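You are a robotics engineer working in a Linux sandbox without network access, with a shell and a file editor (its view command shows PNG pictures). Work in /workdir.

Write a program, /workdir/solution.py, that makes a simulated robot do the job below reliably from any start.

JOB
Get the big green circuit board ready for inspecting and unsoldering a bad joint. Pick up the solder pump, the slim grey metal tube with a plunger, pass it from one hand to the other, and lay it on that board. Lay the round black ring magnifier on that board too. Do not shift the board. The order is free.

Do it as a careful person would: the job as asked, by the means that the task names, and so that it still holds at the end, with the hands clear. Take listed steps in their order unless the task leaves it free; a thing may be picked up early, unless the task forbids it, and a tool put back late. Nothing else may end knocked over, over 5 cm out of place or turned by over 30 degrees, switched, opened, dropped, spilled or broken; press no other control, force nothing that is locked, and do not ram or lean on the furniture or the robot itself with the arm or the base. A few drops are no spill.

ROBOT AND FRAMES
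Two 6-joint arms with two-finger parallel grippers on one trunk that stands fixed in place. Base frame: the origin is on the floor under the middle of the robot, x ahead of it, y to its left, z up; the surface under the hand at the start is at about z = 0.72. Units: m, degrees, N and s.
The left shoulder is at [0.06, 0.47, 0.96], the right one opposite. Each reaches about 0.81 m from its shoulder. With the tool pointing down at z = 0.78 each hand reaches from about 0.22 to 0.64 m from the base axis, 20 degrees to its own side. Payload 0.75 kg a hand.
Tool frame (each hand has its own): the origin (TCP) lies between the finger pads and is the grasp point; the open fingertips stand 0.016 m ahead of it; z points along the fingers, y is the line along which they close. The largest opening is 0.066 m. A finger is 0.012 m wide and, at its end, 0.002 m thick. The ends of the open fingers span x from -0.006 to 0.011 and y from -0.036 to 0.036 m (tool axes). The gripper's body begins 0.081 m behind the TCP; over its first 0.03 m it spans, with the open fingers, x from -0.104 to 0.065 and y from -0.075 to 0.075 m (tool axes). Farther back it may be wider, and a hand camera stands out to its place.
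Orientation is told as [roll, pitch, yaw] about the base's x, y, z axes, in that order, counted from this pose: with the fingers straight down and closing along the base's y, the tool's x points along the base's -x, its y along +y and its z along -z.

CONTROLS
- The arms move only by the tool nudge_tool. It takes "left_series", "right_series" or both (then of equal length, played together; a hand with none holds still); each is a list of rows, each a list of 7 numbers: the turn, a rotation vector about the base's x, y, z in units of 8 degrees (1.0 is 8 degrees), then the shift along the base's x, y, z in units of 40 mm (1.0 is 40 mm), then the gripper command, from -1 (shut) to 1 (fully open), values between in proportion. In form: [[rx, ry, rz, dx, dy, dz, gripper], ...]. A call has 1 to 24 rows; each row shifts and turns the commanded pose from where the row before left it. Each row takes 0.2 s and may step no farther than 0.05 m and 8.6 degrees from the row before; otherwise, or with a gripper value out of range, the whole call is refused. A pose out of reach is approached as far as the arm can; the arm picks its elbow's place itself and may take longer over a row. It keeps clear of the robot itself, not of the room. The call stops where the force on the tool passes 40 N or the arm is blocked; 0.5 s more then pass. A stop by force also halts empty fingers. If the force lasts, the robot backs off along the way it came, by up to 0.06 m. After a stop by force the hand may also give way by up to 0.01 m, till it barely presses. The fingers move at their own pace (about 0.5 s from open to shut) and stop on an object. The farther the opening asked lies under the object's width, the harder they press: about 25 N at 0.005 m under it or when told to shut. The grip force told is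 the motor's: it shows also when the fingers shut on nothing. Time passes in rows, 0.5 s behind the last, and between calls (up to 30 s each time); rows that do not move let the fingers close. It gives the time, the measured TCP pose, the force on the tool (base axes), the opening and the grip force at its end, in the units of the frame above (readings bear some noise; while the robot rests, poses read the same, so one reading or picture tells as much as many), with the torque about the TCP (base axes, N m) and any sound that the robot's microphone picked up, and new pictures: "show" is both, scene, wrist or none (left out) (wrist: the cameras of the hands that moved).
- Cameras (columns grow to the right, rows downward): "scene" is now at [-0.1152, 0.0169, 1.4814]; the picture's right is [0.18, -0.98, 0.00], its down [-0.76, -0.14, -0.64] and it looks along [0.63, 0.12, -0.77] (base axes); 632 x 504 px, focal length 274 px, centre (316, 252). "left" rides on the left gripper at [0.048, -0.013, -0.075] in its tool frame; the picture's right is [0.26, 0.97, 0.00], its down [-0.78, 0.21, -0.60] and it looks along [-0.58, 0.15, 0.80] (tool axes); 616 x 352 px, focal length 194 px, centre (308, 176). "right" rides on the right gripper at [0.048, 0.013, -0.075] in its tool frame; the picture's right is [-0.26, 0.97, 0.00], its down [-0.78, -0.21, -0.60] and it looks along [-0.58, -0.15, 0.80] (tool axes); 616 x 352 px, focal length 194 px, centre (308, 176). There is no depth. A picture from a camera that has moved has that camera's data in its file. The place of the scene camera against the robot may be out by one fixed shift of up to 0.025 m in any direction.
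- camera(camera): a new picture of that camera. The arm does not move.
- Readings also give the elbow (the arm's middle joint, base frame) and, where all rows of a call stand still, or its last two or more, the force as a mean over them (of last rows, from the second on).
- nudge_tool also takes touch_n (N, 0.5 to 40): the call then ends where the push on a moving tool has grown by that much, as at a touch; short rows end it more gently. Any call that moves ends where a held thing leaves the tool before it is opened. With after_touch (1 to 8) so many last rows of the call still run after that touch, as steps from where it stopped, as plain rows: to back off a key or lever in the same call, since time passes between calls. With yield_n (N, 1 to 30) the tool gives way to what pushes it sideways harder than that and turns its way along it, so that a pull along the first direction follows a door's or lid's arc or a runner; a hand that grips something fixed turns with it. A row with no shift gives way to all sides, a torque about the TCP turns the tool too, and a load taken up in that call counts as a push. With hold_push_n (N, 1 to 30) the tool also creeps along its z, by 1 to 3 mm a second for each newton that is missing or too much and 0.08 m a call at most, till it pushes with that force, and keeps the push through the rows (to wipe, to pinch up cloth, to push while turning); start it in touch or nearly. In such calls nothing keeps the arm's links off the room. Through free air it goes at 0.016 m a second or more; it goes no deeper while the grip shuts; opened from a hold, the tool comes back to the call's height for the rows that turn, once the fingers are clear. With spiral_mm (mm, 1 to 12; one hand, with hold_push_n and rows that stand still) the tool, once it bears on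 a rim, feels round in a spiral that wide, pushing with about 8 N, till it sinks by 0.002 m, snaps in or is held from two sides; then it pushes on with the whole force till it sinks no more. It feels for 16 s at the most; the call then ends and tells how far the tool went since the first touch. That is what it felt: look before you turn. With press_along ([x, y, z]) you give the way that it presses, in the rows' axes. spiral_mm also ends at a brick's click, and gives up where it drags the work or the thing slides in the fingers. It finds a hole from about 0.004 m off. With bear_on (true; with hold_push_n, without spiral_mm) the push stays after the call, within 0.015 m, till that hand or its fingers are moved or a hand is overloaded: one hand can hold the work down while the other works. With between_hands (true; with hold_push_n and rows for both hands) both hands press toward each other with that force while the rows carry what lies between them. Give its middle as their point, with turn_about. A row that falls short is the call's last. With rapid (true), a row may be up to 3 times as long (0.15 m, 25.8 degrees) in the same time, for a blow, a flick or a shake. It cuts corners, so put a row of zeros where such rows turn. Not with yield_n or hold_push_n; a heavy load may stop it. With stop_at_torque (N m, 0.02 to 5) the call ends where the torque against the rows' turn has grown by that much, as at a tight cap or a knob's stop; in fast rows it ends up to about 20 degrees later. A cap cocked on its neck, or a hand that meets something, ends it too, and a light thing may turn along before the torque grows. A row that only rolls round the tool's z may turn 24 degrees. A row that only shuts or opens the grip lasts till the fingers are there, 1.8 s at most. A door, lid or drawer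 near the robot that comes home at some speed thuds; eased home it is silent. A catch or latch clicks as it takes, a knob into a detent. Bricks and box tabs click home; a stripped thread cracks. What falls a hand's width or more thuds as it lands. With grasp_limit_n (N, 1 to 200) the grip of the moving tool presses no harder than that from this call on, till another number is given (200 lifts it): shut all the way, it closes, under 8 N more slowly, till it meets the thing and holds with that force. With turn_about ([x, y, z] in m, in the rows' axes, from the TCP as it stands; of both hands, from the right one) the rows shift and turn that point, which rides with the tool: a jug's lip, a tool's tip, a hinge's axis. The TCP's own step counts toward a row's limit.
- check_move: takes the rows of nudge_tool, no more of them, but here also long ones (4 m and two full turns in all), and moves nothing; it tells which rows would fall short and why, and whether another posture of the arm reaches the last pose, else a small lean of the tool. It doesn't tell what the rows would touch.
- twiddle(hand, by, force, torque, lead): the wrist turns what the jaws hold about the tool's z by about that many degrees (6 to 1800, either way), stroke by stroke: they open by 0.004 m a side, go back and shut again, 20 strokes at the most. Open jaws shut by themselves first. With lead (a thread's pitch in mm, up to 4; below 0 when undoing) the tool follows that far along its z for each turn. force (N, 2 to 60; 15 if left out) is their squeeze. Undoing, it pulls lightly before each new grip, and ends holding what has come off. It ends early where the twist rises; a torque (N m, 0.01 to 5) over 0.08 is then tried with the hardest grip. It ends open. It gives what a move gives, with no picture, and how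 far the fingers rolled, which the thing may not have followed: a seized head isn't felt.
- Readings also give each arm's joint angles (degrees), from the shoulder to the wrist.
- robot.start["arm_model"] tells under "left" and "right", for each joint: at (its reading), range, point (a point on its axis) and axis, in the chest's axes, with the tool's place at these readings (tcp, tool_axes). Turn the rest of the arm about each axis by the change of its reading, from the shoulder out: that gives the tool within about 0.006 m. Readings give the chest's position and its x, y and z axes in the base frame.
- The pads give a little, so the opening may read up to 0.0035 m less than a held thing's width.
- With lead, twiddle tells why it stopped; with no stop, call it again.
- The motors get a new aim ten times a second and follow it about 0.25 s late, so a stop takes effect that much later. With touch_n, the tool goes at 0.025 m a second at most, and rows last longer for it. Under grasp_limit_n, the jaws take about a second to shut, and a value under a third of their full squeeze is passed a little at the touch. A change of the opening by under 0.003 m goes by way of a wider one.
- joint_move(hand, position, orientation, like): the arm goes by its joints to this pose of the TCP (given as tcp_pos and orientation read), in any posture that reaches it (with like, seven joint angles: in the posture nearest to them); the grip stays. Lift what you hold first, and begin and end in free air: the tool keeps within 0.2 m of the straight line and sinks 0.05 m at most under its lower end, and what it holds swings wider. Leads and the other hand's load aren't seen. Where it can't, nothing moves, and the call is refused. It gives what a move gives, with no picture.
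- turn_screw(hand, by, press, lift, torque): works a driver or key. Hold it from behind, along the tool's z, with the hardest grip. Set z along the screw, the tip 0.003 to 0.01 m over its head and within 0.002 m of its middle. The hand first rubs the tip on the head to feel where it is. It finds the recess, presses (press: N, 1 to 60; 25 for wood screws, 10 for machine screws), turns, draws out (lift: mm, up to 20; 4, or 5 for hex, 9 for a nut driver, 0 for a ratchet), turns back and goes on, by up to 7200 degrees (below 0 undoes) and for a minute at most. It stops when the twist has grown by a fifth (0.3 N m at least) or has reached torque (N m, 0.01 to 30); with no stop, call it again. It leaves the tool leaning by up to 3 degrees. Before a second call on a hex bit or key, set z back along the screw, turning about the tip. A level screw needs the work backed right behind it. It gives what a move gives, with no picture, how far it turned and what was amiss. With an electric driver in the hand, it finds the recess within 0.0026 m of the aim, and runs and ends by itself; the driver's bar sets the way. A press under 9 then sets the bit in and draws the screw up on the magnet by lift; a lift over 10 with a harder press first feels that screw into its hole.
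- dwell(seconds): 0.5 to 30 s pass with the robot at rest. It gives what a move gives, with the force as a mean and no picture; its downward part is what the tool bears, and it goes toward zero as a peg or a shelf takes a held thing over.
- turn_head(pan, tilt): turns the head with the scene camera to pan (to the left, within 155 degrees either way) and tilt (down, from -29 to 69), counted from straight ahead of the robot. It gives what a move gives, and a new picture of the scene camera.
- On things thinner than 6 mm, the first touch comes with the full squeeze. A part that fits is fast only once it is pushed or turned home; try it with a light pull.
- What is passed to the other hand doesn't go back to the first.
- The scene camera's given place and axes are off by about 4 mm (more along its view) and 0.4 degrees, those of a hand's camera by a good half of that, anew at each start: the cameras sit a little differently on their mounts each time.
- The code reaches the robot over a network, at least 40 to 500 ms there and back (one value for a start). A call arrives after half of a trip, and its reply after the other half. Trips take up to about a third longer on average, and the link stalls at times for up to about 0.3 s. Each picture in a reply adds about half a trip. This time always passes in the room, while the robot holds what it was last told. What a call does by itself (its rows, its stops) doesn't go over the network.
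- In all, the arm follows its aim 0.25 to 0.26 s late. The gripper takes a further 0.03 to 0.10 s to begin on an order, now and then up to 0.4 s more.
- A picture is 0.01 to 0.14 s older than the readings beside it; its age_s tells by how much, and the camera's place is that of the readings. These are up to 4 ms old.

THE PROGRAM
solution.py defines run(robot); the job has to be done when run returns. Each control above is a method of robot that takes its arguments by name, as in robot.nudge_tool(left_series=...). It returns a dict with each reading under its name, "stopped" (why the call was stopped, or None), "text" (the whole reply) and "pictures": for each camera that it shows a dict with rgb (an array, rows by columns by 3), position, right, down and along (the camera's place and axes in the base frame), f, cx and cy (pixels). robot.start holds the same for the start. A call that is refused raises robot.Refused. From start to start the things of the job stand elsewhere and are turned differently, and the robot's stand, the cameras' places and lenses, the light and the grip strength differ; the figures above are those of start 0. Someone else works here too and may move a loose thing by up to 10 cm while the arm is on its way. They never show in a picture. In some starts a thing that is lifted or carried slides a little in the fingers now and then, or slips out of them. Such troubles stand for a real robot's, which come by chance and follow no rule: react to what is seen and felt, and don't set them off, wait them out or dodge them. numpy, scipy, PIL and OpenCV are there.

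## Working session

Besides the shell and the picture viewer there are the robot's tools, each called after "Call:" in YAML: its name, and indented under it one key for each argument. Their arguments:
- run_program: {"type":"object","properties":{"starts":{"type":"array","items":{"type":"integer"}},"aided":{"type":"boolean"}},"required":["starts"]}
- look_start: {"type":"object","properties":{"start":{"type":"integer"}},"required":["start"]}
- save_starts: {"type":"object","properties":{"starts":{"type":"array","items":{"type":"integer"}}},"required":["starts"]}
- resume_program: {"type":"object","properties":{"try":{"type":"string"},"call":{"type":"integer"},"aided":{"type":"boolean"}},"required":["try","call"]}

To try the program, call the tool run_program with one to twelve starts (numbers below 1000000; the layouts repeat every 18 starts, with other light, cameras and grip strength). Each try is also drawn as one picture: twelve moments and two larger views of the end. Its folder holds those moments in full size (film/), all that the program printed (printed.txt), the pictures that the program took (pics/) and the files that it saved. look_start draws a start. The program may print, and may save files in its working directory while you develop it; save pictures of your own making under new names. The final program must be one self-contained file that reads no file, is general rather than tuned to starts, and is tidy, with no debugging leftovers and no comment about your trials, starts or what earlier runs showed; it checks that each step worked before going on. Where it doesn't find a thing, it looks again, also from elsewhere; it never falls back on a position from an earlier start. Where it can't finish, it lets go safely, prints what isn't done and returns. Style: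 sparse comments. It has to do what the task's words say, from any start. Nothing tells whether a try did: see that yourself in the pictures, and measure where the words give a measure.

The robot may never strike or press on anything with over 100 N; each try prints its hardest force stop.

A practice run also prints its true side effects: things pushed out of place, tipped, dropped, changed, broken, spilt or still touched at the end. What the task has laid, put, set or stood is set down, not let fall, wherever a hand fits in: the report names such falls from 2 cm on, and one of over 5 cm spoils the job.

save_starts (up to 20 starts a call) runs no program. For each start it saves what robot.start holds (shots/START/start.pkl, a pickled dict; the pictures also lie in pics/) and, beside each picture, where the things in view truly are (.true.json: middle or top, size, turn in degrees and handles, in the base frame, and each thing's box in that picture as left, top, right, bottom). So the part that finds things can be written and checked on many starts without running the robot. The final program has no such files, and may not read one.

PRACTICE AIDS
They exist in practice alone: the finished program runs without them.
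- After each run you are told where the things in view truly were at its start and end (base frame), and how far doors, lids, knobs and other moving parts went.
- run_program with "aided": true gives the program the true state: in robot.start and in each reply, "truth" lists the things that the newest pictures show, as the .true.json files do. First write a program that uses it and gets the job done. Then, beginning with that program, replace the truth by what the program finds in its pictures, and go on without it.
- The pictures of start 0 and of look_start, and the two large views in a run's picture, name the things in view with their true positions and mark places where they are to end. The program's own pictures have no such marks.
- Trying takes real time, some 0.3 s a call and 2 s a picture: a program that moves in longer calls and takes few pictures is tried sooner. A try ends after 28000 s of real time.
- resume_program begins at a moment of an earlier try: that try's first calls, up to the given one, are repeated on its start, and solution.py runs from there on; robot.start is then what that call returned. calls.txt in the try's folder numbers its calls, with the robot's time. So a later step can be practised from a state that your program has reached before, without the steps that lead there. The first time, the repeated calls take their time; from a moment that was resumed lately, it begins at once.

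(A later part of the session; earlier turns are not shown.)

Call:
run_program:
  starts: [37,38,39,40,41,42]
  aided: true

```text
start 37: the program ran to its end; ended at 156 s after 74 calls; force stops 0; side effects: none; picture: runs/009_start37/film.png
truly, at the start (base frame, m): solder pump middle [0.406, -0.175, 0.73], turned 145.0 degrees; green circuit board middle [0.453, -0.067, 0.785], turned -106.0 degrees; ring magnifier middle [0.431, 0.282, 0.728], turned -118.0 degrees; blue film capacitor middle [0.44, 0.031, 0.752], turned -49.0 degrees; black eight microfarad capacitor middle [0.429, 0.025, 0.733], turned -89.0 degrees; open parts tub middle [0.47, 0.0, 0.755], turned -90.0 degrees; solder pump plunger middle [0.473, -0.221, 0.73], slid to -0.0 (shut 0.0, open 0.032); brown four microfarad capacitor middle [0.52, 0.036, 0.755], turned -17.0 degrees; black wire offcut middle [0.573, -0.214, 0.726]; hand coil of solder middle [0.629, -0.231, 0.728], turned -78.0 degrees
truly, at the end (base frame, m): solder pump middle [0.407, -0.017, 0.813], turned 124.0 degrees; green circuit board middle [0.453, -0.067, 0.785], turned -106.0 degrees; ring magnifier middle [0.323, -0.039, 0.81], turned 79.0 degrees; solder pump plunger middle [0.453, -0.085, 0.81], slid to -0.0 (shut 0.0, open 0.032); solder pump button middle [0.418, -0.056, 0.811], slid to -0.0 (shut 0.0, open 0.003); black wire offcut middle [0.573, -0.214, 0.726]; rusty flat file middle [0.665, -0.394, 0.726], turned 164.0 degrees; forty-seven ohm resistor middle [0.6, 0.543, 0.725], turned -82.0 degrees; red screwdriver middle [0.763, -0.368, 0.736], turned -6.0 degrees; hand coil of solder middle [0.629, -0.231, 0.728], turned -78.0 degrees; blue film capacitor middle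 [0.44, 0.031, 0.752], turned -49.0 degrees; two-part wire box middle [0.735, 0.377, 0.765], turned -73.0 degrees; brown four microfarad capacitor middle [0.52, 0.036, 0.755], turned -17.0 degrees; green nine-volt battery middle [0.67, 0.548, 0.728], turned -100.0 degrees; terminal strip middle [0.727, -0.381, 0.73], turned -85.0 degrees
truly, parts that move: solder pump plunger slides from 0 (shut) to 32 (open) mm: -0 at the start, -0 to -0 on the way, -0 at the end; solder pump button slides from 0 (shut) to 3 (open) mm: -0 at the start, -0 to -0 on the way, -0 at the end; long-nose pliers handle turns from 0 (shut) to 32 (open) degrees: -0 at the start, -0 to -0 on the way, -0 at the end
.58 hold [-18.6  -1.8  10.8] pitch 6.9 w 19.5
Trying again: the solder pump does not come down
49 l boar 0.55/0.09/0.36 bias [-23.5   2.3  -0.1] skew [1.8 0.4 0. ] sd [1.  0.8 0.7]
49 l pump 0.59/0.20/0.58 hold [-17.   -1.3  12.2] pitch 10.9 w 19.5
   plan lay the solder pump cost 0.00
50 l boar 0.58/0.12/0.36 bias [-24.    3.3  -0.3] skew [ 1.3 -0.2  0.1] sd [0.8 0.4 0.8]
50 l pump 0.67/0.27/0.63 hold [-16.5  -2.1  12.3] pitch 9.9 w 19.5
   plan lay the solder pump cost 0.00
51 l boar 0.58/0.12/0.30 bias [-24.8   3.5   0.1] skew [ 1.1 -0.3  0.3] sd [0.7 0.4 0.8]
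51 l pump 0.64/0.30/0.58 hold [-18.   -1.8  12.4] pitch 11.3 w 19.5
  gap 24.2
52 l boar 0.58/0.12/0.23 bias [-24.8   4.2  -0. ] skew [ 1.2 -0.4  0.3] sd [1.1 0.4 1.1]
52 l pump 0.63/0.30/0.58 hold [-17.3  -2.   12.2] pitch 10.7 w 19.5
  gap 13.8
53 l pump 0.62/0.26/0.58 hold [-17.3  -1.8  12.2] pitch 11.1 w 19.5
  gap 6.3
54 l pump 0.61/0.29/0.58 hold [-17.3  -1.7  12.4] pitch 11.2 w 19.5
  gap 2.2
56 l boar 0.66/0.20/0.44 bias [-24.1   3.4  -0.7] skew [ 0.9 -0.4  0.2] sd [1.  0.6 1. ]
56 l pump 0.63/0.19/1.00 BAD at [381. -14. 814.] yaw -55 d [ 0.  -0.9  0. ]
58 s magn 0.78/0.74/1.00 at [410. 284. 728.] yaw 0 d [-1.6  0.5 -0.1]
58 s magn 0.87/0.66/1.00 at [655. 557. 728.] yaw 0 d [-1.5  1.1 -0. ]
58 s magn 0.70/0.51/1.00 at [219. 338. 728.] yaw 0 d [-1.2 -2.4 -0.1]
58 s magn 0.60/0.41/1.00 at [219. 447. 728.] yaw -0 d [-1.2 -0.6 -0.1]
   plan look there cost 2.80
59 l magn 0.78/0.73/1.00 at [402. 285. 731.] yaw 0 d [-0.4  0.7  3.4]
   plan grip the ring magnifier cost 0.00
61 l magn 0.81/0.74/1.00 at [403. 286. 729.] yaw 39 d [1.4 0.4 1.5]
   plan grip the ring magnifier cost 0.00
62 l magn 0.76/0.67/1.00 at [404. 285. 730.] yaw 39 d [ 0.9 -0.3  1.7]
63 l magn 0.74/0.63/1.00 at [405. 285. 729.] yaw 39 d [ 0.5 -0.   1.5]
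  grip miss [ 1.4 -0.1  1.1]
   plan lift it clear cost 0.00
67 l magn 0.73/0.55/0.92 hold [ 3.  -0.7 12.3] pitch 18.6 w 52.7
   plan lay the ring magnifier cost 0.10
70 l boar 0.65/0.14/0.58 bias [-24.8   2.3  -0.1] skew [ 1.2 -0.4 -0. ] sd [0.4 0.8 0.4]
70 l magn 0.75/0.33/0.89 hold [ 6.5 -2.2 21.5] pitch 35.4 w 51.9
   plan lay the ring magnifier cost 0.37
71 l boar 0.76/0.34/0.52 bias [-25.9   3.4   0.1] skew [ 0.2  0.2 -0.2] sd [0.3 0.4 0.2]
71 l magn 0.77/0.29/0.95 hold [ 6.6 -2.2 23.5] pitch 35.5 w 51.9
  gap 1.5
73 l boar 0.61/0.15/0.64 bias [-25.7   2.6   0.4] skew [ 0.4 -0.3 -0. ] sd [1.4 1.3 0.5]
73 l magn 0.75/0.42/0.76 at [300. -35. 811.] yaw -117 d [ 1.3 -1.8  0.3]

start 38: the program ran to its end; ended at 120 s after 51 calls; force stops 0; side effects: none; picture: runs/009_start38/film.png
truly, at the start (base frame, m): solder pump middle [0.551, -0.239, 0.73], turned -76.0 degrees; green circuit board middle [0.503, -0.017, 0.785], turned -106.0 degrees; ring magnifier middle [0.409, 0.306, 0.728], turned -143.0 degrees; solder pump plunger middle [0.531, -0.159, 0.73], slid to -0.0 (shut 0.0, open 0.032); blue film capacitor middle [0.49, 0.081, 0.752], turned -49.0 degrees; black wire offcut middle [0.623, -0.164, 0.726]; open parts tub middle [0.52, 0.05, 0.755], turned -90.0 degrees; black eight microfarad capacitor middle [0.479, 0.075, 0.733], turned -89.0 degrees; brown four microfarad capacitor middle [0.57, 0.086, 0.755], turned -17.0 degrees; hand coil of solder middle [0.679, -0.181, 0.728], turned -78.0 degrees; brown five microfarad capacitor middle [0.567, 0.077, 0.734], turned -9.0 degrees; red screwdriver middle [0.813, -0.318, 0.736], turned -6.0 degrees; rusty flat file middle [0.715, -0.344, 0.726], turned 164.0 degrees
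truly, at the end (base frame, m): solder pump middle [0.455, 0.034, 0.814], turned 132.0 degrees; green circuit board middle [0.503, -0.017, 0.785], turned -106.0 degrees; ring magnifier middle [0.372, 0.007, 0.81], turned 85.0 degrees; brown four microfarad capacitor middle [0.57, 0.086, 0.755], turned -17.0 degrees; solder pump button middle [0.472, -0.001, 0.806], slid to -0.0 (shut 0.0, open 0.003); open parts tub middle [0.52, 0.05, 0.755], turned -90.0 degrees; solder pump plunger middle [0.509, -0.026, 0.811], slid to -0.0 (shut 0.0, open 0.032); brown five microfarad capacitor middle [0.567, 0.077, 0.734], turned -9.0 degrees; black wire offcut middle [0.623, -0.164, 0.726]; rusty flat file middle [0.715, -0.344, 0.726], turned 164.0 degrees
truly, parts that move: solder pump plunger slides from 0 (shut) to 32 (open) mm: -0 at the start, -0 to -0 on the way, -0 at the end; solder pump button slides from 0 (shut) to 3 (open) mm: -0 at the start, -0 to -0 on the way, -0 at the end; crocodile clip jaw turns from 0 (shut) to 24 (open) degrees: -0 at the start, -0 to -0 on the way, -0 at the end; long-nose pliers handle turns from 0 (shut) to 32 (open) degrees: -0 at the start, -0 to -0 on the way, -0 at the end
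0.36/0.60 hold [-17.3  -1.   11.8] pitch 7.0 w 19.9
  gap 17.3
28 l boar 0.55/0.20/0.21 bias [-20.2  16.5   2.5] skew [ 0.9  2.  -3. ] sd [1.7 0.7 1.8]
28 l pump 0.59/0.18/0.60 hold [-16.9  -1.8  12.8] pitch 9.5 w 19.9
  gap 9.1
29 l boar 0.53/0.18/0.21 bias [-20.1  16.5   2.7] skew [ 0.8  1.6 -2.8] sd [2.1 0.8 1.8]
29 l pump 0.60/0.23/0.58 hold [-16.7  -2.2  14.4] pitch 12.8 w 19.9
  gap 1.8
31 l boar 0.59/0.13/0.40 bias [-15.5  14.6   3.2] skew [ 1.1  1.1 -1.9] sd [1.7 0.9 1.5]
31 l pump 0.66/0.21/1.00 BAD at [438.  44. 814.] yaw -49 d [3.  2.  0.6]
33 s magn 0.76/0.72/1.00 at [399. 315. 728.] yaw 0 d [-1.3 -0.7 -0.1]
33 s magn 0.68/0.49/1.00 at [ 227. -368.  728.] yaw 0 d [-1.3 -0.1 -0. ]
33 s magn 0.80/0.48/1.00 at [ 367. -525.  728.] yaw 0 d [-1.  -1.4  0. ]
33 s magn 0.66/0.39/1.00 at [ 263. -297.  728.] yaw 0 d [-0.5 -1.5  0. ]
   plan look there cost 2.80
34 l magn 0.78/0.73/1.00 at [391. 322. 735.] yaw 0 d [-3.7  0.6  6.6]
34 l magn 0.50/0.26/0.39 BAD at [281. 119. 727.] yaw -1 d [-6.1  3.5 -1.3]
   plan grip the ring magnifier cost 0.00
35 l magn 0.80/0.75/1.00 at [392. 322. 732.] yaw 12 d [ 1.1 -0.   4.1]
   plan grip the ring magnifier cost 0.00
36 l magn 0.76/0.70/1.00 at [392. 321. 732.] yaw 12 d [ 0.3 -0.8  3.8]
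37 l magn 0.73/0.64/1.00 at [393. 321. 731.] yaw 12 d [ 0.1 -0.   3.2]
  grip miss [-0.2 -0.3 -0.3]
   plan lift it clear cost 0.00
41 l magn 0.72/0.57/0.88 hold [ 2.3 -1.1 10.6] pitch 17.3 w 52.5
   plan lay the ring magnifier cost 0.37
44 l boar 0.63/0.10/0.52 bias [-14.3  16.4   2.4] skew [ 0.5  1.  -1.4] sd [0.6 1.3 0.3]
44 l magn 0.79/0.35/0.89 hold [ 3.3 -1.1 12. ] pitch 17.2 w 52.5
   plan lay the ring magnifier cost 0.34
45 l boar 0.61/0.11/0.50 bias [-14.7  17.    2.8] skew [ 0.2  1.1 -1.4] sd [0.3 0.8 0.3]
45 l magn 0.80/0.41/0.89 hold [ 3.3 -0.7 12.2] pitch 17.2 w 52.5
  gap 22.1
46 l boar 0.61/0.11/0.50 bias [-14.6  17.3   2.8] skew [ 0.1  1.  -1.4] sd [0.3 1.  0.3]
46 l magn 0.80/0.34/0.88 hold [ 3.6 -1.2 11.7] pitch 17.9 w 52.5
  gap 12.5
47 l boar 0.63/0.14/0.50 bias [-15.   17.1   2.7] skew [ 0.1  1.  -1.4] sd [0.3 0.7 0.3]
47 l magn 0.76/0.35/0.89 hold [ 3.5 -0.5 10.9] pitch 19.2 w 52.5
  gap 5.6
48 l boar 0.65/0.16/0.50 bias [-14.9  16.8   2.8] skew [ 0.2  1.  -1.3] sd [0.2 0.7 0.3]
48 l magn 0.76/0.31/0.89 hold [ 3.6 -0.9 11.1] pitch 19.0 w 52.5
  gap 3.5
50 l boar 0.63/0.07/0.58 bias [-14.1  16.9   2.2] skew [ 0.2  1.1 -1.4] sd [0.5 1.  0.3]
50 l magn 0.78/0.41/1.00 at [359.  19. 812.] yaw -119 d [ 1.7 -1.4  0.9]

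start 39: the program ran to its end; ended at 161 s after 61 calls; force stops 0; side effects: none; picture: runs/009_start39/film.png
truly, at the start (base frame, m): solder pump middle [0.457, -0.361, 0.73], turned 112.0 degrees; green circuit board middle [0.503, -0.067, 0.785], turned -106.0 degrees; ring magnifier middle [0.385, 0.158, 0.728], turned -149.0 degrees; solder pump plunger middle [0.488, -0.436, 0.73], slid to -0.0 (shut 0.0, open 0.032); blue film capacitor middle [0.49, 0.031, 0.752], turned -49.0 degrees; black eight microfarad capacitor middle [0.479, 0.025, 0.733], turned -89.0 degrees; open parts tub middle [0.52, 0.0, 0.755], turned -90.0 degrees; black wire offcut middle [0.623, -0.214, 0.726]; black point-three microfarad capacitor middle [0.521, 0.031, 0.732], turned -87.0 degrees; brown four microfarad capacitor middle [0.57, 0.036, 0.755], turned -17.0 degrees; brown five microfarad capacitor middle [0.567, 0.027, 0.734], turned -9.0 degrees; hand coil of solder middle [0.679, -0.231, 0.728], turned -78.0 degrees; rusty flat file middle [0.715, -0.394, 0.726], turned 164.0 degrees; red screwdriver middle [0.813, -0.368, 0.736], turned -6.0 degrees; terminal strip middle [0.777, -0.381, 0.73], turned -85.0 degrees; wire strippers middle [0.796, -0.459, 0.732], turned -62.0 degrees
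truly, at the end (base frame, m): solder pump middle [0.47, -0.03, 0.812], turned -51.0 degrees; green circuit board middle [0.503, -0.067, 0.785], turned -106.0 degrees; ring magnifier middle [0.377, -0.043, 0.809], turned -112.0 degrees; solder pump plunger middle [0.419, 0.033, 0.814], slid to -0.0 (shut 0.0, open 0.032); solder pump button middle [0.437, -0.008, 0.813], slid to -0.0 (shut 0.0, open 0.003); black wire offcut middle [0.623, -0.214, 0.726]; forty-seven ohm resistor middle [0.65, 0.543, 0.725], turned -82.0 degrees; hand coil of solder middle [0.679, -0.231, 0.728], turned -78.0 degrees; blue film capacitor middle [0.49, 0.031, 0.752], turned -49.0 degrees; rusty flat file middle [0.715, -0.394, 0.726], turned 164.0 degrees
truly, parts that move: solder pump plunger slides from 0 (shut) to 32 (open) mm: -0 at the start, -0 to -0 on the way, -0 at the end; solder pump button slides from 0 (shut) to 3 (open) mm: -0 at the start, -0 to 3.1 on the way, -0 at the end; wire strippers handle turns from 0 (shut) to 32 (open) degrees: -0 at the start, -0 to -0 on the way, -0 at the end; long-nose pliers handle turns from 0 (shut) to 32 (open) degrees: -0 at the start, -0 to -0 on the way, -0 at the end
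.] yaw -52 d [ 7.7  3.5 -0.2]
44 s magn 0.76/0.73/1.00 at [379. 143. 728.] yaw 0 d [-1.   2.6 -0. ]
44 s magn 0.68/0.57/1.00 at [643. 524. 728.] yaw 0 d [-1.1  0.1 -0.1]
44 s magn 0.63/0.37/1.00 at [ 243. -442.  728.] yaw -0 d [-1.3 -2.2  0. ]
44 s magn 0.78/0.47/1.00 at [ 255. -273.  728.] yaw -0 d [ 2.9 -0.9  0.1]
   plan look there cost 2.80
45 l boar 0.62/0.13/0.59 bias [-15.2 -13.8   3.5] skew [-1.4  2.3 -0.7] sd [2.5 2.2 3. ]
45 l magn 0.79/0.72/1.00 at [365. 147. 730.] yaw -0 d [-0.6  0.3  2.5]
45 l magn 0.49/0.15/1.00 BAD at [282.  48. 727.] yaw 0 d [ 3.9  1.2 -1.2]
45 l magn 0.55/-0.01/1.00 BAD at [245. -16. 728.] yaw 0 d [ 2.4 -2.5 -0.4]
   plan grip the ring magnifier cost 0.00
46 l boar 0.06/-0.32/0.45 BAD bias [-15.2 -13.8   3.5] skew [-1.4  2.3 -0.7] sd [2.5 2.2 3. ]
46 l magn 0.78/0.71/1.00 at [364. 149. 731.] yaw 9 d [-0.2  2.   2.7]
   plan grip the ring magnifier cost 0.00
47 l boar 0.02/-0.46/0.51 BAD bias [-15.2 -13.8   3.5] skew [-1.4  2.3 -0.7] sd [2.5 2.2 3. ]
47 l magn 0.76/0.67/1.00 at [365. 148. 731.] yaw 9 d [ 0.4 -0.7  2.9]
48 l boar 0.15/-0.32/0.40 BAD bias [-15.2 -13.8   3.5] skew [-1.4  2.3 -0.7] sd [2.5 2.2 3. ]
48 l magn 0.75/0.57/0.96 at [366. 149. 731.] yaw 9 d [0.9 1.1 2.9]
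  grip miss [0.1 0.8 0.2]
   plan lift it clear cost 0.00
52 l boar 0.03/-0.47/0.38 BAD bias [-15.2 -13.8   3.5] skew [-1.4  2.3 -0.7] sd [2.5 2.2 3. ]
52 l magn 0.79/0.60/0.88 hold [ 2.8 -0.6 12. ] pitch 17.6 w 53.6
   plan lay the ring magnifier cost 0.10
54 l boar 0.62/0.08/0.57 bias [-16.6 -13.5   4.4] skew [-0.7  1.9 -0.7] sd [0.5 1.  0.4]
54 l magn 0.81/0.29/0.87 hold [ 1.8 -0.5 12.8] pitch 15.5 w 52.2
   plan lay the ring magnifier cost 0.14
55 l boar 0.66/0.21/0.52 bias [-17.2 -13.9   4.6] skew [-0.7  1.6 -0.6] sd [0.3 0.6 0.4]
55 l magn 0.84/0.46/0.87 hold [ 2.2 -0.4 11.7] pitch 17.4 w 52.2
  gap 24.8
56 l boar 0.68/0.25/0.45 bias [-17.4 -13.6   4.6] skew [-0.9  1.7 -0.6] sd [0.2 0.6 0.4]
56 l magn 0.78/0.37/0.87 hold [ 2.3 -0.4 11.8] pitch 18.3 w 52.2
  gap 10.4
57 l boar 0.70/0.25/0.44 bias [-17.3 -13.3   4.6] skew [-1.   1.8 -0.6] sd [0.2 0.6 0.3]
57 l magn 0.78/0.34/0.88 hold [ 2.4 -0.2 11.3] pitch 18.5 w 52.2
  gap 4.8
58 l boar 0.71/0.25/0.43 bias [-17.3 -13.1   4.5] skew [-1.1  1.9 -0.6] sd [0.2 0.6 0.3]
58 l magn 0.77/0.32/0.87 hold [ 2.5 -0.2 11.4] pitch 18.1 w 52.2
  gap 3.2
60 l boar 0.66/0.16/0.61 bias [-16.4 -13.2   4.7] skew [-0.8  2.2 -0.7] sd [0.5 0.9 0.4]
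60 l magn 0.79/0.40/1.00 at [357. -56. 812.] yaw 51 d [ 1.6 -2.2  1.1]

start 40: the program ran to its end; ended at 179 s after 68 calls; force stops 1, the hardest at 40 N; side effects: loupe was dropped, not set down; ring magnifier was let fall 13 cm into its place; picture: runs/009_start40/film.png
truly, at the start (base frame, m): solder pump middle [0.51, -0.215, 0.73], turned -112.0 degrees; green circuit board middle [0.503, -0.067, 0.785], turned -106.0 degrees; ring magnifier middle [0.548, 0.157, 0.728], turned -5.0 degrees; blue film capacitor middle [0.49, 0.031, 0.752], turned -49.0 degrees; black eight microfarad capacitor middle [0.479, 0.025, 0.733], turned -89.0 degrees; open parts tub middle [0.52, 0.0, 0.755], turned -90.0 degrees; black point-three microfarad capacitor middle [0.521, 0.031, 0.732], turned -87.0 degrees; brown four microfarad capacitor middle [0.57, 0.036, 0.755], turned -17.0 degrees; brown five microfarad capacitor middle [0.567, 0.027, 0.734], turned -9.0 degrees; black wire offcut middle [0.623, -0.214, 0.726]; hand coil of solder middle [0.679, -0.231, 0.728], turned -78.0 degrees
truly, at the end (base frame, m): solder pump middle [0.449, -0.014, 0.814], turned 130.0 degrees; green circuit board middle [0.503, -0.067, 0.785], turned -106.0 degrees; ring magnifier middle [0.554, 0.157, 0.728], turned -5.0 degrees; solder pump plunger middle [0.501, -0.077, 0.811], slid to -0.0 (shut 0.0, open 0.032); blue film capacitor middle [0.491, 0.031, 0.752], turned -49.0 degrees; black wire offcut middle [0.623, -0.214, 0.726]; brown four microfarad capacitor middle [0.57, 0.037, 0.755], turned -17.0 degrees; forty-seven ohm resistor middle [0.65, 0.543, 0.725], turned -82.0 degrees; rusty flat file middle [0.715, -0.394, 0.726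], turned 164.0 degrees; open parts tub middle [0.52, 0.0, 0.755], turned -90.0 degrees
truly, parts that move: solder pump plunger slides from 0 (shut) to 32 (open) mm: -0 at the start, -0 to -0 on the way, -0 at the end; solder pump button slides from 0 (shut) to 3 (open) mm: -0 at the start, -0 to -0 on the way, -0 at the end; long-nose pliers handle turns from 0 (shut) to 32 (open) degrees: -0 at the start, -0 to -0 on the way, -0 at the end
2 -2.7  4.7]
52 l magn 0.36/0.15/0.45 BAD at [720. 378. 727.] yaw -0 d [ 2.1 -2.4 -1. ]
   plan grip the ring magnifier cost 0.49
53 l boar 0.14/-0.35/0.60 BAD bias [-9.2 23.2  5.4] skew [-2.3  3.7 -1.2] sd [1.3 0.6 1. ]
53 l magn 0.75/0.64/1.00 at [532. 179. 727.] yaw 153 d [-6.4 -0.4 -1. ]
   plan grip the ring magnifier cost 0.46
54 l boar 0.15/-0.37/0.58 BAD bias [-9.2 23.2  5.4] skew [-2.3  3.7 -1.2] sd [1.3 0.6 1. ]
54 l magn 0.69/0.55/1.00 at [534. 177. 728.] yaw 153 d [ 1.1 -1.6 -0.4]
55 l boar 0.47/-0.08/0.66 bias [-11.5  21.9  20. ] skew [ 0.4  0.5 -3. ] sd [4.5 5.1 0.7]
55 l magn 0.57/0.34/1.00 BAD at [535. 161. 729.] yaw 152 d [  1.2 -16.5   1.1]
Trying again: the ring magnifier is no longer where it was
   plan look there cost 2.90
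57 l magn 0.81/0.75/1.00 at [544. 178. 741.] yaw 1 d [-2.   4.9 12.9]
57 l magn 0.62/0.20/0.58 BAD at [640.  11. 730.] yaw -0 d [-1.3 -2.1  1.7]
57 l magn 0.43/0.05/0.73 BAD at [651.  13. 727.] yaw -11 d [-34.8 -56.6  -1. ]
   plan grip the ring magnifier cost 0.57
58 l magn 0.77/0.69/1.00 at [540. 168. 739.] yaw 150 d [ -3.6 -10.5  11.1]
   plan grip the ring magnifier cost 1.02
59 l boar 0.09/-0.35/0.54 BAD bias [-11.5  21.9  20. ] skew [ 0.4  0.5 -3. ] sd [4.5 5.1 0.7]
59 l magn 0.55/0.46/1.00 at [537. 173. 729.] yaw 150 d [-3.1  4.7  0.8]
60 l boar 0.16/-0.33/0.60 BAD bias [-11.5  21.9  20. ] skew [ 0.4  0.5 -3. ] sd [4.5 5.1 0.7]
60 l magn 0.56/0.31/1.00 BAD at [538. 164. 730.] yaw 150 d [ 1.3 -8.6  2.3]
Trying again: the ring magnifier is no longer where it was
   plan look there cost 2.90
62 l magn 0.86/0.80/1.00 at [543. 179. 743.] yaw 1 d [-6.1 -1.8 14.5]
62 l magn 0.58/0.14/0.62 BAD at [639.  16. 730.] yaw -0 d [-2.  -0.9  1.8]
62 l magn 0.43/0.11/1.00 BAD at [698.  69. 718.] yaw -0 d [-6.7  0.4 -9.7]
   plan grip the ring magnifier cost 0.41
63 l magn 0.74/0.67/1.00 at [542. 169. 737.] yaw 147 d [-0.4 -9.7  8.7]
   plan grip the ring magnifier cost 1.25
64 l boar 0.05/-0.49/0.59 BAD bias [-11.5  21.9  20. ] skew [ 0.4  0.5 -3. ] sd [4.5 5.1 0.7]
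64 l magn 0.55/0.46/1.00 at [536. 173. 729.] yaw 148 d [-6.3  3.5  0.9]
65 l boar 0.26/-0.20/0.65 BAD bias [-11.5  21.9  20. ] skew [ 0.4  0.5 -3. ] sd [4.5 5.1 0.7]
65 l magn 0.57/0.36/1.00 at [538. 164. 730.] yaw 147 d [ 1.7 -8.3  2.1]
Trying again: stopped in row 6 (left hand): the force on the tool passed its limit at 40 N (the readings are from after the stop); the commanded pose is now the measured one
Not done: the ring magnifier does not lie on the board.

start 41: the program ran to its end; ended at 133 s after 57 calls; force stops 0; side effects: none; picture: runs/009_start41/film.png
truly, at the start (base frame, m): solder pump middle [0.423, -0.365, 0.73], turned 32.0 degrees; green circuit board middle [0.503, -0.067, 0.785], turned -106.0 degrees; ring magnifier middle [0.399, 0.165, 0.728], turned 69.0 degrees; solder pump button middle [0.39, -0.386, 0.742], slid to -0.0 (shut 0.0, open 0.003); solder pump plunger middle [0.354, -0.409, 0.73], slid to -0.0 (shut 0.0, open 0.032); blue film capacitor middle [0.49, 0.031, 0.752], turned -49.0 degrees; black wire offcut middle [0.623, -0.214, 0.726]; open parts tub middle [0.52, 0.0, 0.755], turned -90.0 degrees; black point-three microfarad capacitor middle [0.521, 0.031, 0.732], turned -87.0 degrees; brown four microfarad capacitor middle [0.57, 0.036, 0.755], turned -17.0 degrees; hand coil of solder middle [0.679, -0.231, 0.728], turned -78.0 degrees; brown five microfarad capacitor middle [0.567, 0.027, 0.734], turned -9.0 degrees; rusty flat file middle [0.715, -0.394, 0.726], turned 164.0 degrees; red screwdriver middle [0.813, -0.368, 0.736], turned -6.0 degrees; terminal strip middle [0.777, -0.381, 0.73], turned -85.0 degrees; long-nose pliers handle middle [0.69, 0.021, 0.732], turned to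 -0.0 degrees (shut 0.0, open 32.0)
truly, at the end (base frame, m): solder pump middle [0.471, 0.002, 0.813], turned 137.0 degrees; green circuit board middle [0.503, -0.067, 0.785], turned -106.0 degrees; ring magnifier middle [0.388, -0.041, 0.809], turned 154.0 degrees; solder pump plunger middle [0.531, -0.053, 0.811], slid to -0.0 (shut 0.0, open 0.032); solder pump button middle [0.491, -0.033, 0.812], slid to -0.0 (shut 0.0, open 0.003); black wire offcut middle [0.623, -0.214, 0.726]
truly, parts that move: solder pump button slides from 0 (shut) to 3 (open) mm: -0 at the start, -0 to -0 on the way, -0 at the end; solder pump plunger slides from 0 (shut) to 32 (open) mm: -0 at the start, -0 to -0 on the way, -0 at the end; long-nose pliers handle turns from 0 (shut) to 32 (open) degrees: -0 at the start, -0 to -0 on the way, -0 at the end; wire strippers handle turns from 0 (shut) to 32 (open) degrees: -0 at the start, -0 to -0 on the way, -0 at the end
w -48 d [ 0.2  5.3 -0.2]
39 s magn 0.84/0.80/1.00 at [414. 147. 728.] yaw 0 d [ 1.7 -1.   0.1]
39 s magn 0.76/0.50/1.00 at [ 264. -273.  728.] yaw 0 d [ 3.5 -0.7  0.1]
39 s magn 0.76/0.51/1.00 at [ 293. -372.  728.] yaw 0 d [1.1 0.5 0. ]
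39 s magn 0.73/0.47/1.00 at [289. 373. 728.] yaw -0 d [1.  1.3 0.1]
   plan look there cost 2.80
40 l boar 0.45/0.00/0.44 BAD bias [ -3.6 -21.9  -6.8] skew [ 2.7  0.8 -5.1] sd [1.4 1.1 0.6]
40 l magn 0.80/0.75/1.00 at [390. 136. 731.] yaw 0 d [0.6 0.6 2.6]
40 l magn 0.56/0.33/0.74 BAD at [285.  29. 736.] yaw 1 d [ -0.5 -14.2   7.7]
40 l magn 0.58/0.19/0.87 BAD at [272. -21. 757.] yaw 0 d [ -9.5 -16.4  29.4]
   plan grip the ring magnifier cost 0.22
41 l boar 0.57/0.07/0.79 bias [  2.8 -19.4  -6.4] skew [ 4.2  1.2 -3.1] sd [2.8 3.6 2.1]
41 l magn 0.62/0.56/1.00 at [396. 144. 730.] yaw -132 d [5.7 8.9 1.7]
   plan grip the ring magnifier cost 0.10
42 l boar 0.45/0.09/0.22 bias [ -2.6 -16.1  -1.5] skew [ 3.9  0.9 -4.4] sd [3.8 5.6 2.2]
42 l magn 0.77/0.69/1.00 at [407. 147. 732.] yaw -133 d [11.4  3.   3.8]
43 l boar 0.07/-0.33/0.25 BAD bias [ -2.6 -16.1  -1.5] skew [ 3.9  0.9 -4.4] sd [3.8 5.6 2.2]
43 l magn 0.78/0.66/1.00 at [408. 147. 730.] yaw -132 d [ 0.5 -0.   2.4]
  grip miss [-0.3  0.7  0.6]
   plan lift it clear cost 0.00
47 l boar 0.44/0.15/0.21 BAD bias [ -2.6 -16.1  -1.5] skew [ 3.9  0.9 -4.4] sd [3.8 5.6 2.2]
47 l magn 0.76/0.60/0.91 hold [ 1.8  0.4 10.8] pitch 22.1 w 52.3
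   plan lay the ring magnifier cost 0.15
50 l boar 0.42/-0.09/0.55 BAD bias [ -2.6 -16.1  -1.5] skew [ 3.9  0.9 -4.4] sd [3.8 5.6 2.2]
50 l magn 0.84/0.33/0.91 hold [ 1.3  0.4 11.6] pitch 22.8 w 52.3
   plan lay the ring magnifier cost 0.14
51 l boar 0.55/0.09/0.46 bias [  9.3 -11.8  -3.8] skew [ 4.8 -0.8 -1.8] sd [0.9 2.3 0.3]
51 l magn 0.84/0.41/0.89 hold [ 1.4  0.7 12.2] pitch 22.3 w 52.3
  gap 19.4
52 l boar 0.63/0.17/0.46 bias [  9.2 -11.3  -3.6] skew [ 4.5 -0.6 -1.8] sd [0.5 1.5 0.3]
52 l magn 0.81/0.36/0.92 hold [ 1.2  1.1 12. ] pitch 22.4 w 52.3
  gap 9.9
53 l boar 0.70/0.24/0.46 bias [  9.  -11.2  -3.6] skew [ 4.4 -0.6 -1.9] sd [0.4 1.2 0.3]
53 l magn 0.79/0.35/0.92 hold [ 1.4  1.4 12. ] pitch 22.1 w 52.3
  gap 4.1
54 l boar 0.71/0.26/0.45 bias [  9.  -10.9  -3.8] skew [ 4.3 -0.5 -1.8] sd [0.4 1.1 0.3]
54 l magn 0.79/0.39/0.93 hold [ 0.9  0.8 12. ] pitch 22.3 w 52.3
  gap 3.1
56 l boar 0.52/-0.03/0.61 bias [ 10.9 -11.4  -3.6] skew [ 4.7 -0.5 -1.5] sd [0.7 1.3 0.3]
56 l magn 0.78/0.49/1.00 at [391. -52. 812.] yaw -47 d [ 1.5 -0.4  0.9]

start 42: the program ran to its end; ended at 157 s after 72 calls; force stops 1, the hardest at 40 N; side effects: none; picture: runs/009_start42/film.png
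truly, at the start (base frame, m): solder pump middle [0.41, -0.261, 0.73], turned 168.0 degrees; green circuit board middle [0.453, -0.117, 0.785], turned -106.0 degrees; ring magnifier middle [0.474, 0.143, 0.728], turned -173.0 degrees; solder pump button middle [0.448, -0.269, 0.742], slid to -0.0 (shut 0.0, open 0.003); blue film capacitor middle [0.44, -0.019, 0.752], turned -49.0 degrees; solder pump plunger middle [0.49, -0.278, 0.73], slid to -0.0 (shut 0.0, open 0.032); black eight microfarad capacitor middle [0.429, -0.025, 0.733], turned -89.0 degrees; open parts tub middle [0.47, -0.05, 0.755], turned -90.0 degrees; black point-three microfarad capacitor middle [0.471, -0.019, 0.732], turned -87.0 degrees; brown four microfarad capacitor middle [0.52, -0.014, 0.755], turned -17.0 degrees; brown five microfarad capacitor middle [0.517, -0.023, 0.734], turned -9.0 degrees; black wire offcut middle [0.573, -0.264, 0.726]; hand coil of solder middle [0.629, -0.281, 0.728], turned -78.0 degrees; red screwdriver middle [0.763, -0.418, 0.736], turned -6.0 degrees; rusty flat file middle [0.665, -0.444, 0.726], turned 164.0 degrees; long-nose pliers handle middle [0.64, -0.029, 0.732], turned to -0.0 degrees (shut 0.0, open 32.0)
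truly, at the end (base frame, m): solder pump middle [0.413, -0.066, 0.812], turned 122.0 degrees; green circuit board middle [0.455, -0.118, 0.784], turned -106.0 degrees; ring magnifier middle [0.331, -0.097, 0.809], turned -145.0 degrees; solder pump plunger middle [0.457, -0.135, 0.809], slid to -0.0 (shut 0.0, open 0.032); black wire offcut middle [0.573, -0.264, 0.726]; forty-seven ohm resistor middle [0.6, 0.493, 0.725], turned -82.0 degrees; hand coil of solder middle [0.629, -0.281, 0.728], turned -78.0 degrees; red screwdriver middle [0.763, -0.418, 0.736], turned -6.0 degrees; rusty flat file middle [0.665, -0.444, 0.726], turned 164.0 degrees; open parts tub middle [0.471, -0.051, 0.755], turned -90.0 degrees; green nine-volt battery middle [0.67, 0.498, 0.728], turned -100.0 degrees; two-part wire box middle [0.735, 0.327, 0.765], turned -73.0 degrees; blue film capacitor middle [0.442, -0.019, 0.752], turned -49.0 degrees
truly, parts that move: solder pump button slides from 0 (shut) to 3 (open) mm: -0 at the start, -0 to -0 on the way, -0 at the end; solder pump plunger slides from 0 (shut) to 32 (open) mm: -0 at the start, -0 to -0 on the way, -0 at the end; long-nose pliers handle turns from 0 (shut) to 32 (open) degrees: -0 at the start, -0 to -0 on the way, -0 at the end
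45 bias [-19.9  15.4   2.6] skew [1.  1.6 1.5] sd [0.9 0.6 0.8]
52 l pump 0.64/0.21/1.00 BAD at [391. -56. 813.] yaw -58 d [ 2.   1.6 -0.1]
54 s magn 0.82/0.77/1.00 at [465. 154. 728.] yaw 0 d [-3.4 -2.4 -0.2]
54 s magn 0.80/0.67/1.00 at [664. 509. 728.] yaw 0 d [-0.3  1.1  0. ]
54 s magn 0.73/0.50/1.00 at [235. 163. 728.] yaw 0 d [ 2.7 -0.5  0.1]
54 s magn 0.54/0.36/1.00 at [232. 352. 728.] yaw -0 d [ 0.4 -3.6 -0.1]
   plan look there cost 2.80
55 l magn 0.75/0.69/1.00 at [451. 159. 730.] yaw -0 d [-1.7  1.   1.8]
55 l magn 0.70/0.32/0.42 BAD at [544. -19. 739.] yaw -0 d [ 2.9 -8.3 10.6]
55 l magn 0.28/0.05/0.47 BAD at [665. 340. 722.] yaw -2 d [  7.9 -13.3  -6.2]
   plan grip the ring magnifier cost 0.00
56 l boar 0.18/-0.25/0.71 BAD bias [-19.9  15.4   2.6] skew [1.  1.6 1.5] sd [0.9 0.6 0.8]
56 l magn 0.76/0.69/1.00 at [452. 158. 728.] yaw -15 d [ 0.7 -0.9  0.2]
   plan grip the ring magnifier cost 0.00
57 l boar 0.20/-0.32/0.70 BAD bias [-19.9  15.4   2.6] skew [1.  1.6 1.5] sd [0.9 0.6 0.8]
57 l magn 0.72/0.63/1.00 at [452. 157. 728.] yaw -15 d [ 0.4 -1.1  0. ]
58 l boar 0.05/-0.36/0.71 BAD bias [-19.9  15.4   2.6] skew [1.  1.6 1.5] sd [0.9 0.6 0.8]
58 l magn 0.65/0.48/1.00 at [452. 157. 728.] yaw -15 d [-0.3  0.6  0.2]
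  grip miss [-0.9  1.1  1.5]
   plan lift it clear cost 0.00
62 l boar 0.09/-0.40/0.60 BAD bias [-19.9  15.4   2.6] skew [1.  1.6 1.5] sd [0.9 0.6 0.8]
62 l magn 0.84/0.59/0.87 hold [ 2.5 -1.  12.4] pitch 17.5 w 53.1
   plan lay the ring magnifier cost 0.30
64 l boar 0.63/0.18/0.53 bias [-20.6  15.4   4.4] skew [1.9 1.  1.5] sd [0.5 0.8 1. ]
64 l magn 0.84/0.40/0.86 hold [ 2.8 -1.  12.4] pitch 19.4 w 51.8
   plan lay the ring magnifier cost 0.16
65 l boar 0.65/0.20/0.48 bias [-20.6  15.5   4.1] skew [1.9 1.1 1.6] sd [0.2 0.5 0.4]
65 l magn 0.82/0.38/0.87 hold [ 3.  -1.2 12.6] pitch 19.6 w 51.8
  gap 19.3
66 l boar 0.65/0.20/0.48 bias [-20.8  15.3   4.5] skew [1.8 1.  1.6] sd [0.2 0.6 0.4]
66 l magn 0.79/0.42/0.87 hold [ 2.7 -0.7 12.4] pitch 19.8 w 51.8
  gap 15.8
67 l boar 0.66/0.21/0.44 bias [-21.   15.8   4. ] skew [1.8 1.  1.7] sd [0.2 0.5 0.4]
67 l magn 0.75/0.23/0.87 hold [ 2.6 -1.1 12.4] pitch 19.7 w 51.8
  gap 6.8
68 l boar 0.66/0.21/0.42 bias [-21.   15.8   3.8] skew [1.7 1.  1.7] sd [0.2 0.5 0.4]
68 l magn 0.75/0.26/0.86 hold [ 2.5 -0.9 12.6] pitch 19.5 w 51.8
  gap 2.5
70 l boar 0.70/0.25/0.60 bias [-20.8  14.6   3.3] skew [1.8 1.  1.8] sd [0.4 0.8 0.5]
70 l magn 0.77/0.43/1.00 at [305. -86. 811.] yaw 14 d [ 0.5 -1.5  0.2]
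```

```bash
cd /workdir/runs; for s in 37 39; do echo == $s; grep -v " s pump\| s magn\|plan " 009_start$s/printed.txt | sed 's/ sd \[.*//' | cut -c1-110 | awk '/magn/{exit} {print}'; done
```

```text
== 37
board [np.float64(0.74), np.float64(0.63), np.float64(0.4), np.float64(0.34)]
2 l boar 0.71/0.36/0.45 bias [-19.1  -6.7  -1.1] skew [ 2.1  1.3 -0.8]
2 r boar 0.81/0.46/0.72 bias [-23.9   8.5  -1. ] skew [-3.2  0.5  1.2]
4 r boar 0.70/0.15/0.48 bias [-24.5   7.4  -4.2] skew [-1.9 -1.6  1.5]
4 r pump 0.52/0.43/1.00 at [ 388. -174.  731.] yaw -34 d [-5.6  1.7  1.3]
4 r pump 0.51/0.28/0.83 BAD at [479. -86. 810.] yaw 15 d [2.4 1.1 0.7]
4 r pump 0.51/0.28/1.00 BAD at [588. -73. 731.] yaw 150 d [ 1.9 -0.   0.5]
5 r pump 0.70/0.52/0.88 at [ 385. -172.  729.] yaw -35 d [-3.   2.3 -0.8]
6 r pump 0.70/0.52/0.90 at [ 385. -172.  729.] yaw -35 d [-0.1 -0.3 -1.4]
7 r pump 0.67/0.45/0.83 at [ 385. -172.  728.] yaw -35 d [ 0.1  0.  -1.5]
  grip miss [ 0.3 -0.2  2.9]
  grip miss [ 0.4 -0.8  2.8]
14 r pump 0.69/0.38/0.57 hold [26.5 -1.1 14.5] pitch -6.4 w 19.1
16 r boar 0.54/0.01/0.34 bias [-23.6  11.1   1.8] skew [0.7 2.4 0. ]
16 r pump 0.65/0.24/0.55 hold [26.5 -1.2 15.6] pitch -6.6 w 19.1
18 l boar 0.54/0.15/0.72 bias [-27.8   2.6  -2. ] skew [ 1.3  0.3 -0.7]
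18 l pump 0.53/0.30/1.00 at [369. -22. 872.] yaw -12 d [2.3 1.6 0.5]
19 l boar 0.49/0.15/0.64 bias [-28.3   2.8  -2.6] skew [ 1.2  0.3 -0.5]
19 l pump 0.50/0.12/1.00 at [368. -23. 875.] yaw -13 d [-0.3 -0.   2.6]
20 l boar 0.43/-0.02/0.58 BAD bias [-28.3   2.8  -2.6] skew [ 1.2  0.3 -0.5]
20 l pump 0.41/0.09/1.00 at [367. -22. 873.] yaw -15 d [-1.1  0.4 -1.8]
  take miss [ 0.3 -0.9  0.4]
Trying again: the taking hand missed the solder pump
26 r boar 0.32/-0.01/0.23 BAD bias [-23.6  11.1   1.8] skew [0.7 2.4 0. ]
26 r pump 0.53/0.02/0.53 hold [34.  -1.6 12.7] pitch 1.8 w 19.2
27 r boar 0.31/-0.11/0.36 BAD bias [-23.6  11.1   1.8] skew [0.7 2.4 0. ]
27 r pump 0.57/0.13/0.50 hold [32.9 -1.3 14.2] pitch 0.1 w 19.4
29 l boar 0.50/-0.02/0.65 bias [-28.    2.6  -3. ] skew [ 1.4  0.2 -0.4]
29 l pump 0.71/0.37/1.00 at [358. -29. 871.] yaw -23 d [-9.5 -1.8 -2.7]
30 l boar 0.44/-0.06/0.59 BAD bias [-28.    2.6  -3. ] skew [ 1.4  0.2 -0.4]
30 l pump 0.68/0.37/1.00 at [358. -30. 870.] yaw -23 d [ 0.6 -1.3 -0.9]
31 l boar 0.37/-0.04/0.53 BAD bias [-28.    2.6  -3. ] skew [ 1.4  0.2 -0.4]
31 l pump 0.63/0.31/1.00 at [358. -32. 868.] yaw -21 d [-0.5 -1.3 -1.6]
  take miss [ 0.6 -0.4  0.3]
37 l boar 0.32/-0.04/0.36 BAD bias [-28.    2.6  -3. ] skew [ 1.4  0.2 -0.4]
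37 l pump 0.71/0.35/0.63 hold [-16.5  -2.   12.6] pitch 9.9 w 19.5
38 l boar 0.56/0.21/0.36 bias [-18.8  -0.8  -1.9] skew [4.6 3.5 0.2]
38 l pump 0.65/0.26/0.58 hold [-17.9  -1.4  12.5] pitch 10.9 w 19.5
39 l boar 0.57/0.22/0.25 bias [-21.5   1.    1.7] skew [ 2.5  0.7 -1.8]
39 l pump 0.60/0.20/0.58 hold [-18.   -1.5  12.7] pitch 10.9 w 19.5
  gap 8.5
40 l boar 0.59/0.24/0.25 bias [-21.8   1.3   2. ] skew [ 2.5  0.4 -1.8]
40 l pump 0.59/0.19/0.58 hold [-18.1  -1.6  12.6] pitch 10.7 w 19.5
  gap 7.8
41 l boar 0.60/0.25/0.23 bias [-21.9   1.4   2.2] skew [ 2.5  0.4 -1.7]
41 l pump 0.45/0.04/0.58 hold [-18.1  -1.6  12.7] pitch 10.7 w 19.5
  gap 6.7
42 l boar 0.60/0.25/0.22 bias [-22.4   1.5   2.3] skew [ 2.5  0.3 -1.5]
42 l pump 0.60/0.20/0.58 hold [-18.   -1.4  12.6] pitch 10.8 w 19.5
  gap 6.7
43 l boar 0.60/0.25/0.23 bias [-22.5   1.6   2.2] skew [ 2.5  0.3 -1.3]
43 l pump 0.62/0.23/0.58 hold [-18.1  -1.6  12.7] pitch 10.8 w 19.5
  gap 6.6
44 l boar 0.58/0.14/0.23 bias [-22.7   1.7   2.4] skew [ 2.4  0.1 -1.1]
44 l pump 0.45/0.08/0.58 hold [-18.2  -1.8  12.8] pitch 10.8 w 19.5
  gap 6.0
45 l boar 0.60/0.25/0.22 bias [-22.9   1.7   2.2] skew [ 2.4  0.1 -1.1]
45 l pump 0.61/0.24/0.58 hold [-17.9  -1.5  12.6] pitch 10.8 w 19.5
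  gap 5.1
46 l boar 0.61/0.26/0.22 bias [-23.2   1.9   2.1] skew [ 2.5  0.1 -0.8]
46 l pump 0.60/0.22/0.58 hold [-17.8  -1.5  12.5] pitch 10.9 w 19.5
  gap 4.8
47 l boar 0.63/0.19/0.21 bias [-23.2   2.2   2.2] skew [ 2.4  0.1 -0.7]
47 l pump 0.61/0.22/0.58 hold [-18.6  -1.8  10.8] pitch 6.9 w 19.5
Trying again: the solder pump does not come down
49 l boar 0.55/0.09/0.36 bias [-23.5   2.3  -0.1] skew [1.8 0.4 0. ]
49 l pump 0.59/0.20/0.58 hold [-17.   -1.3  12.2] pitch 10.9 w 19.5
50 l boar 0.58/0.12/0.36 bias [-24.    3.3  -0.3] skew [ 1.3 -0.2  0.1]
50 l pump 0.67/0.27/0.63 hold [-16.5  -2.1  12.3] pitch 9.9 w 19.5
51 l boar 0.58/0.12/0.30 bias [-24.8   3.5   0.1] skew [ 1.1 -0.3  0.3]
51 l pump 0.64/0.30/0.58 hold [-18.   -1.8  12.4] pitch 11.3 w 19.5
  gap 24.2
52 l boar 0.58/0.12/0.23 bias [-24.8   4.2  -0. ] skew [ 1.2 -0.4  0.3]
52 l pump 0.63/0.30/0.58 hold [-17.3  -2.   12.2] pitch 10.7 w 19.5
  gap 13.8
53 l pump 0.62/0.26/0.58 hold [-17.3  -1.8  12.2] pitch 11.1 w 19.5
  gap 6.3
54 l pump 0.61/0.29/0.58 hold [-17.3  -1.7  12.4] pitch 11.2 w 19.5
  gap 2.2
56 l boar 0.66/0.20/0.44 bias [-24.1   3.4  -0.7] skew [ 0.9 -0.4  0.2]
56 l pump 0.63/0.19/1.00 BAD at [381. -14. 814.] yaw -55 d [ 0.  -0.9  0. ]
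== 39
board [np.float64(0.75), np.float64(0.63), np.float64(0.39), np.float64(0.46)]
2 l boar 0.16/-0.19/0.31 BAD bias [0. 0. 0.] skew [0. 0. 0.]
2 r boar 0.83/0.43/0.71 bias [-17.8  -7.2  -2.7] skew [-1.7 -0.6  2.3]
4 r pump 0.72/0.62/1.00 at [ 441. -369.  730.] yaw -69 d [-1.5  1.1 -0.2]
4 r pump 0.62/0.54/1.00 at [ 450. -391.  726.] yaw 113 d [-13.   27.8  -4.2]
4 r pump 0.27/-0.11/0.30 BAD at [ 546. -581.  740.] yaw -86 d [ 7.2 -4.4 10.5]
5 r pump 0.70/0.55/0.88 at [ 442. -368.  730.] yaw -69 d [1.3 0.9 0.2]
6 r pump 0.67/0.48/0.83 at [ 442. -368.  730.] yaw -69 d [-0.5 -0.   0.2]
7 r pump 0.59/0.41/0.83 at [ 441. -369.  729.] yaw -69 d [-0.2 -0.8 -0.6]
  grip miss [-0.   1.6  0. ]
Trying again: the solder pump slipped out
14 r pump 0.61/0.51/1.00 at [ 447. -387.  729.] yaw 111 d [  4.9 -13.6  -0.9]
14 r pump 0.61/0.51/1.00 at [ 450. -391.  727.] yaw 113 d [-13.3  29.9  -2.9]
14 r pump 0.41/0.18/0.91 BAD at [ 422. -587.  729.] yaw 179 d [ 0.4  0.  -1. ]
15 r boar 0.68/0.25/0.41 bias [-16.   -5.8  -3.4] skew [-0.8  1.1  3.4]
15 r pump 0.57/0.52/0.88 at [ 447. -388.  730.] yaw 113 d [-2.5  3.3  0.2]
16 r pump 0.57/0.47/0.88 at [ 447. -386.  731.] yaw 113 d [-0.5  2.5  0.7]
17 r pump 0.57/0.49/0.83 at [ 447. -386.  731.] yaw 113 d [ 0.2 -0.1  0.5]
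  grip miss [ 1.  -5.  -3.6]
21 r pump 0.56/0.43/0.48 hold [30.5  0.4  2.6] pitch 2.9 w 17.6
24 r boar 0.36/-0.08/0.34 BAD bias [-16.   -5.8  -3.4] skew [-0.8  1.1  3.4]
24 r pump 0.69/0.22/0.51 hold [26.5  0.6  4.4] pitch 0.9 w 17.6
26 l boar 0.37/-0.01/0.67 BAD bias [0. 0. 0.] skew [0. 0. 0.]
26 l pump 0.64/0.32/1.00 at [428. -38. 861.] yaw -15 d [ 2.5 10.4 -8.2]
27 l boar 0.39/-0.02/0.48 BAD bias [0. 0. 0.] skew [0. 0. 0.]
27 l pump 0.62/0.29/1.00 at [430. -38. 863.] yaw -16 d [ 2.4 -0.4  1.2]
28 l boar 0.34/-0.13/0.43 BAD bias [0. 0. 0.] skew [0. 0. 0.]
28 l pump 0.62/0.22/1.00 at [431. -39. 863.] yaw -16 d [ 0.5 -0.3  0.1]
  take miss [ 0.9 -0.  -0.1]
34 l boar 0.33/-0.15/0.28 BAD bias [0. 0. 0.] skew [0. 0. 0.]
34 l pump 0.66/0.21/0.62 hold [-16.3   0.1  12.2] pitch 11.2 w 21.0
36 l boar 0.61/0.26/0.41 bias [-16.2 -13.5   4. ] skew [-1.3  1.9 -1. ]
36 l pump 0.68/0.29/0.72 hold [-16.7   0.7  11.7] pitch 11.6 w 21.0
37 l boar 0.57/0.12/0.28 bias [-16.7 -13.6   3.4] skew [-1.2  1.8 -0.8]
37 l pump 0.60/0.18/0.69 hold [-17.8   0.7  12. ] pitch 12.2 w 21.0
  gap 23.1
38 l boar 0.57/0.10/0.23 bias [-16.8 -13.4   3.2] skew [-1.2  1.8 -0.8]
38 l pump 0.70/0.30/0.72 hold [-17.2   0.4  11.9] pitch 10.5 w 21.0
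  gap 9.0
39 l boar 0.56/0.10/0.21 bias [-17.  -13.2   3.3] skew [-1.2  1.8 -0.8]
39 l pump 0.65/0.33/0.69 hold [-16.4   0.4  11.9] pitch 11.3 w 21.0
  gap 4.4
40 l boar 0.58/0.12/0.21 bias [-17.5 -13.2   2.9] skew [-1.3  1.9 -0.9]
40 l pump 0.66/0.35/0.72 hold [-16.2   0.8  11.6] pitch 11.6 w 21.0
  gap 2.5
42 l boar 0.64/0.19/0.44 bias [-16.  -13.2   2.3] skew [-1.4  2.  -1.1]
42 l pump 0.65/0.20/1.00 BAD at [441. -29. 813.] yaw -52 d [ 7.7  3.5 -0.2]
45 l boar 0.62/0.13/0.59 bias [-15.2 -13.8   3.5] skew [-1.4  2.3 -0.7]
```

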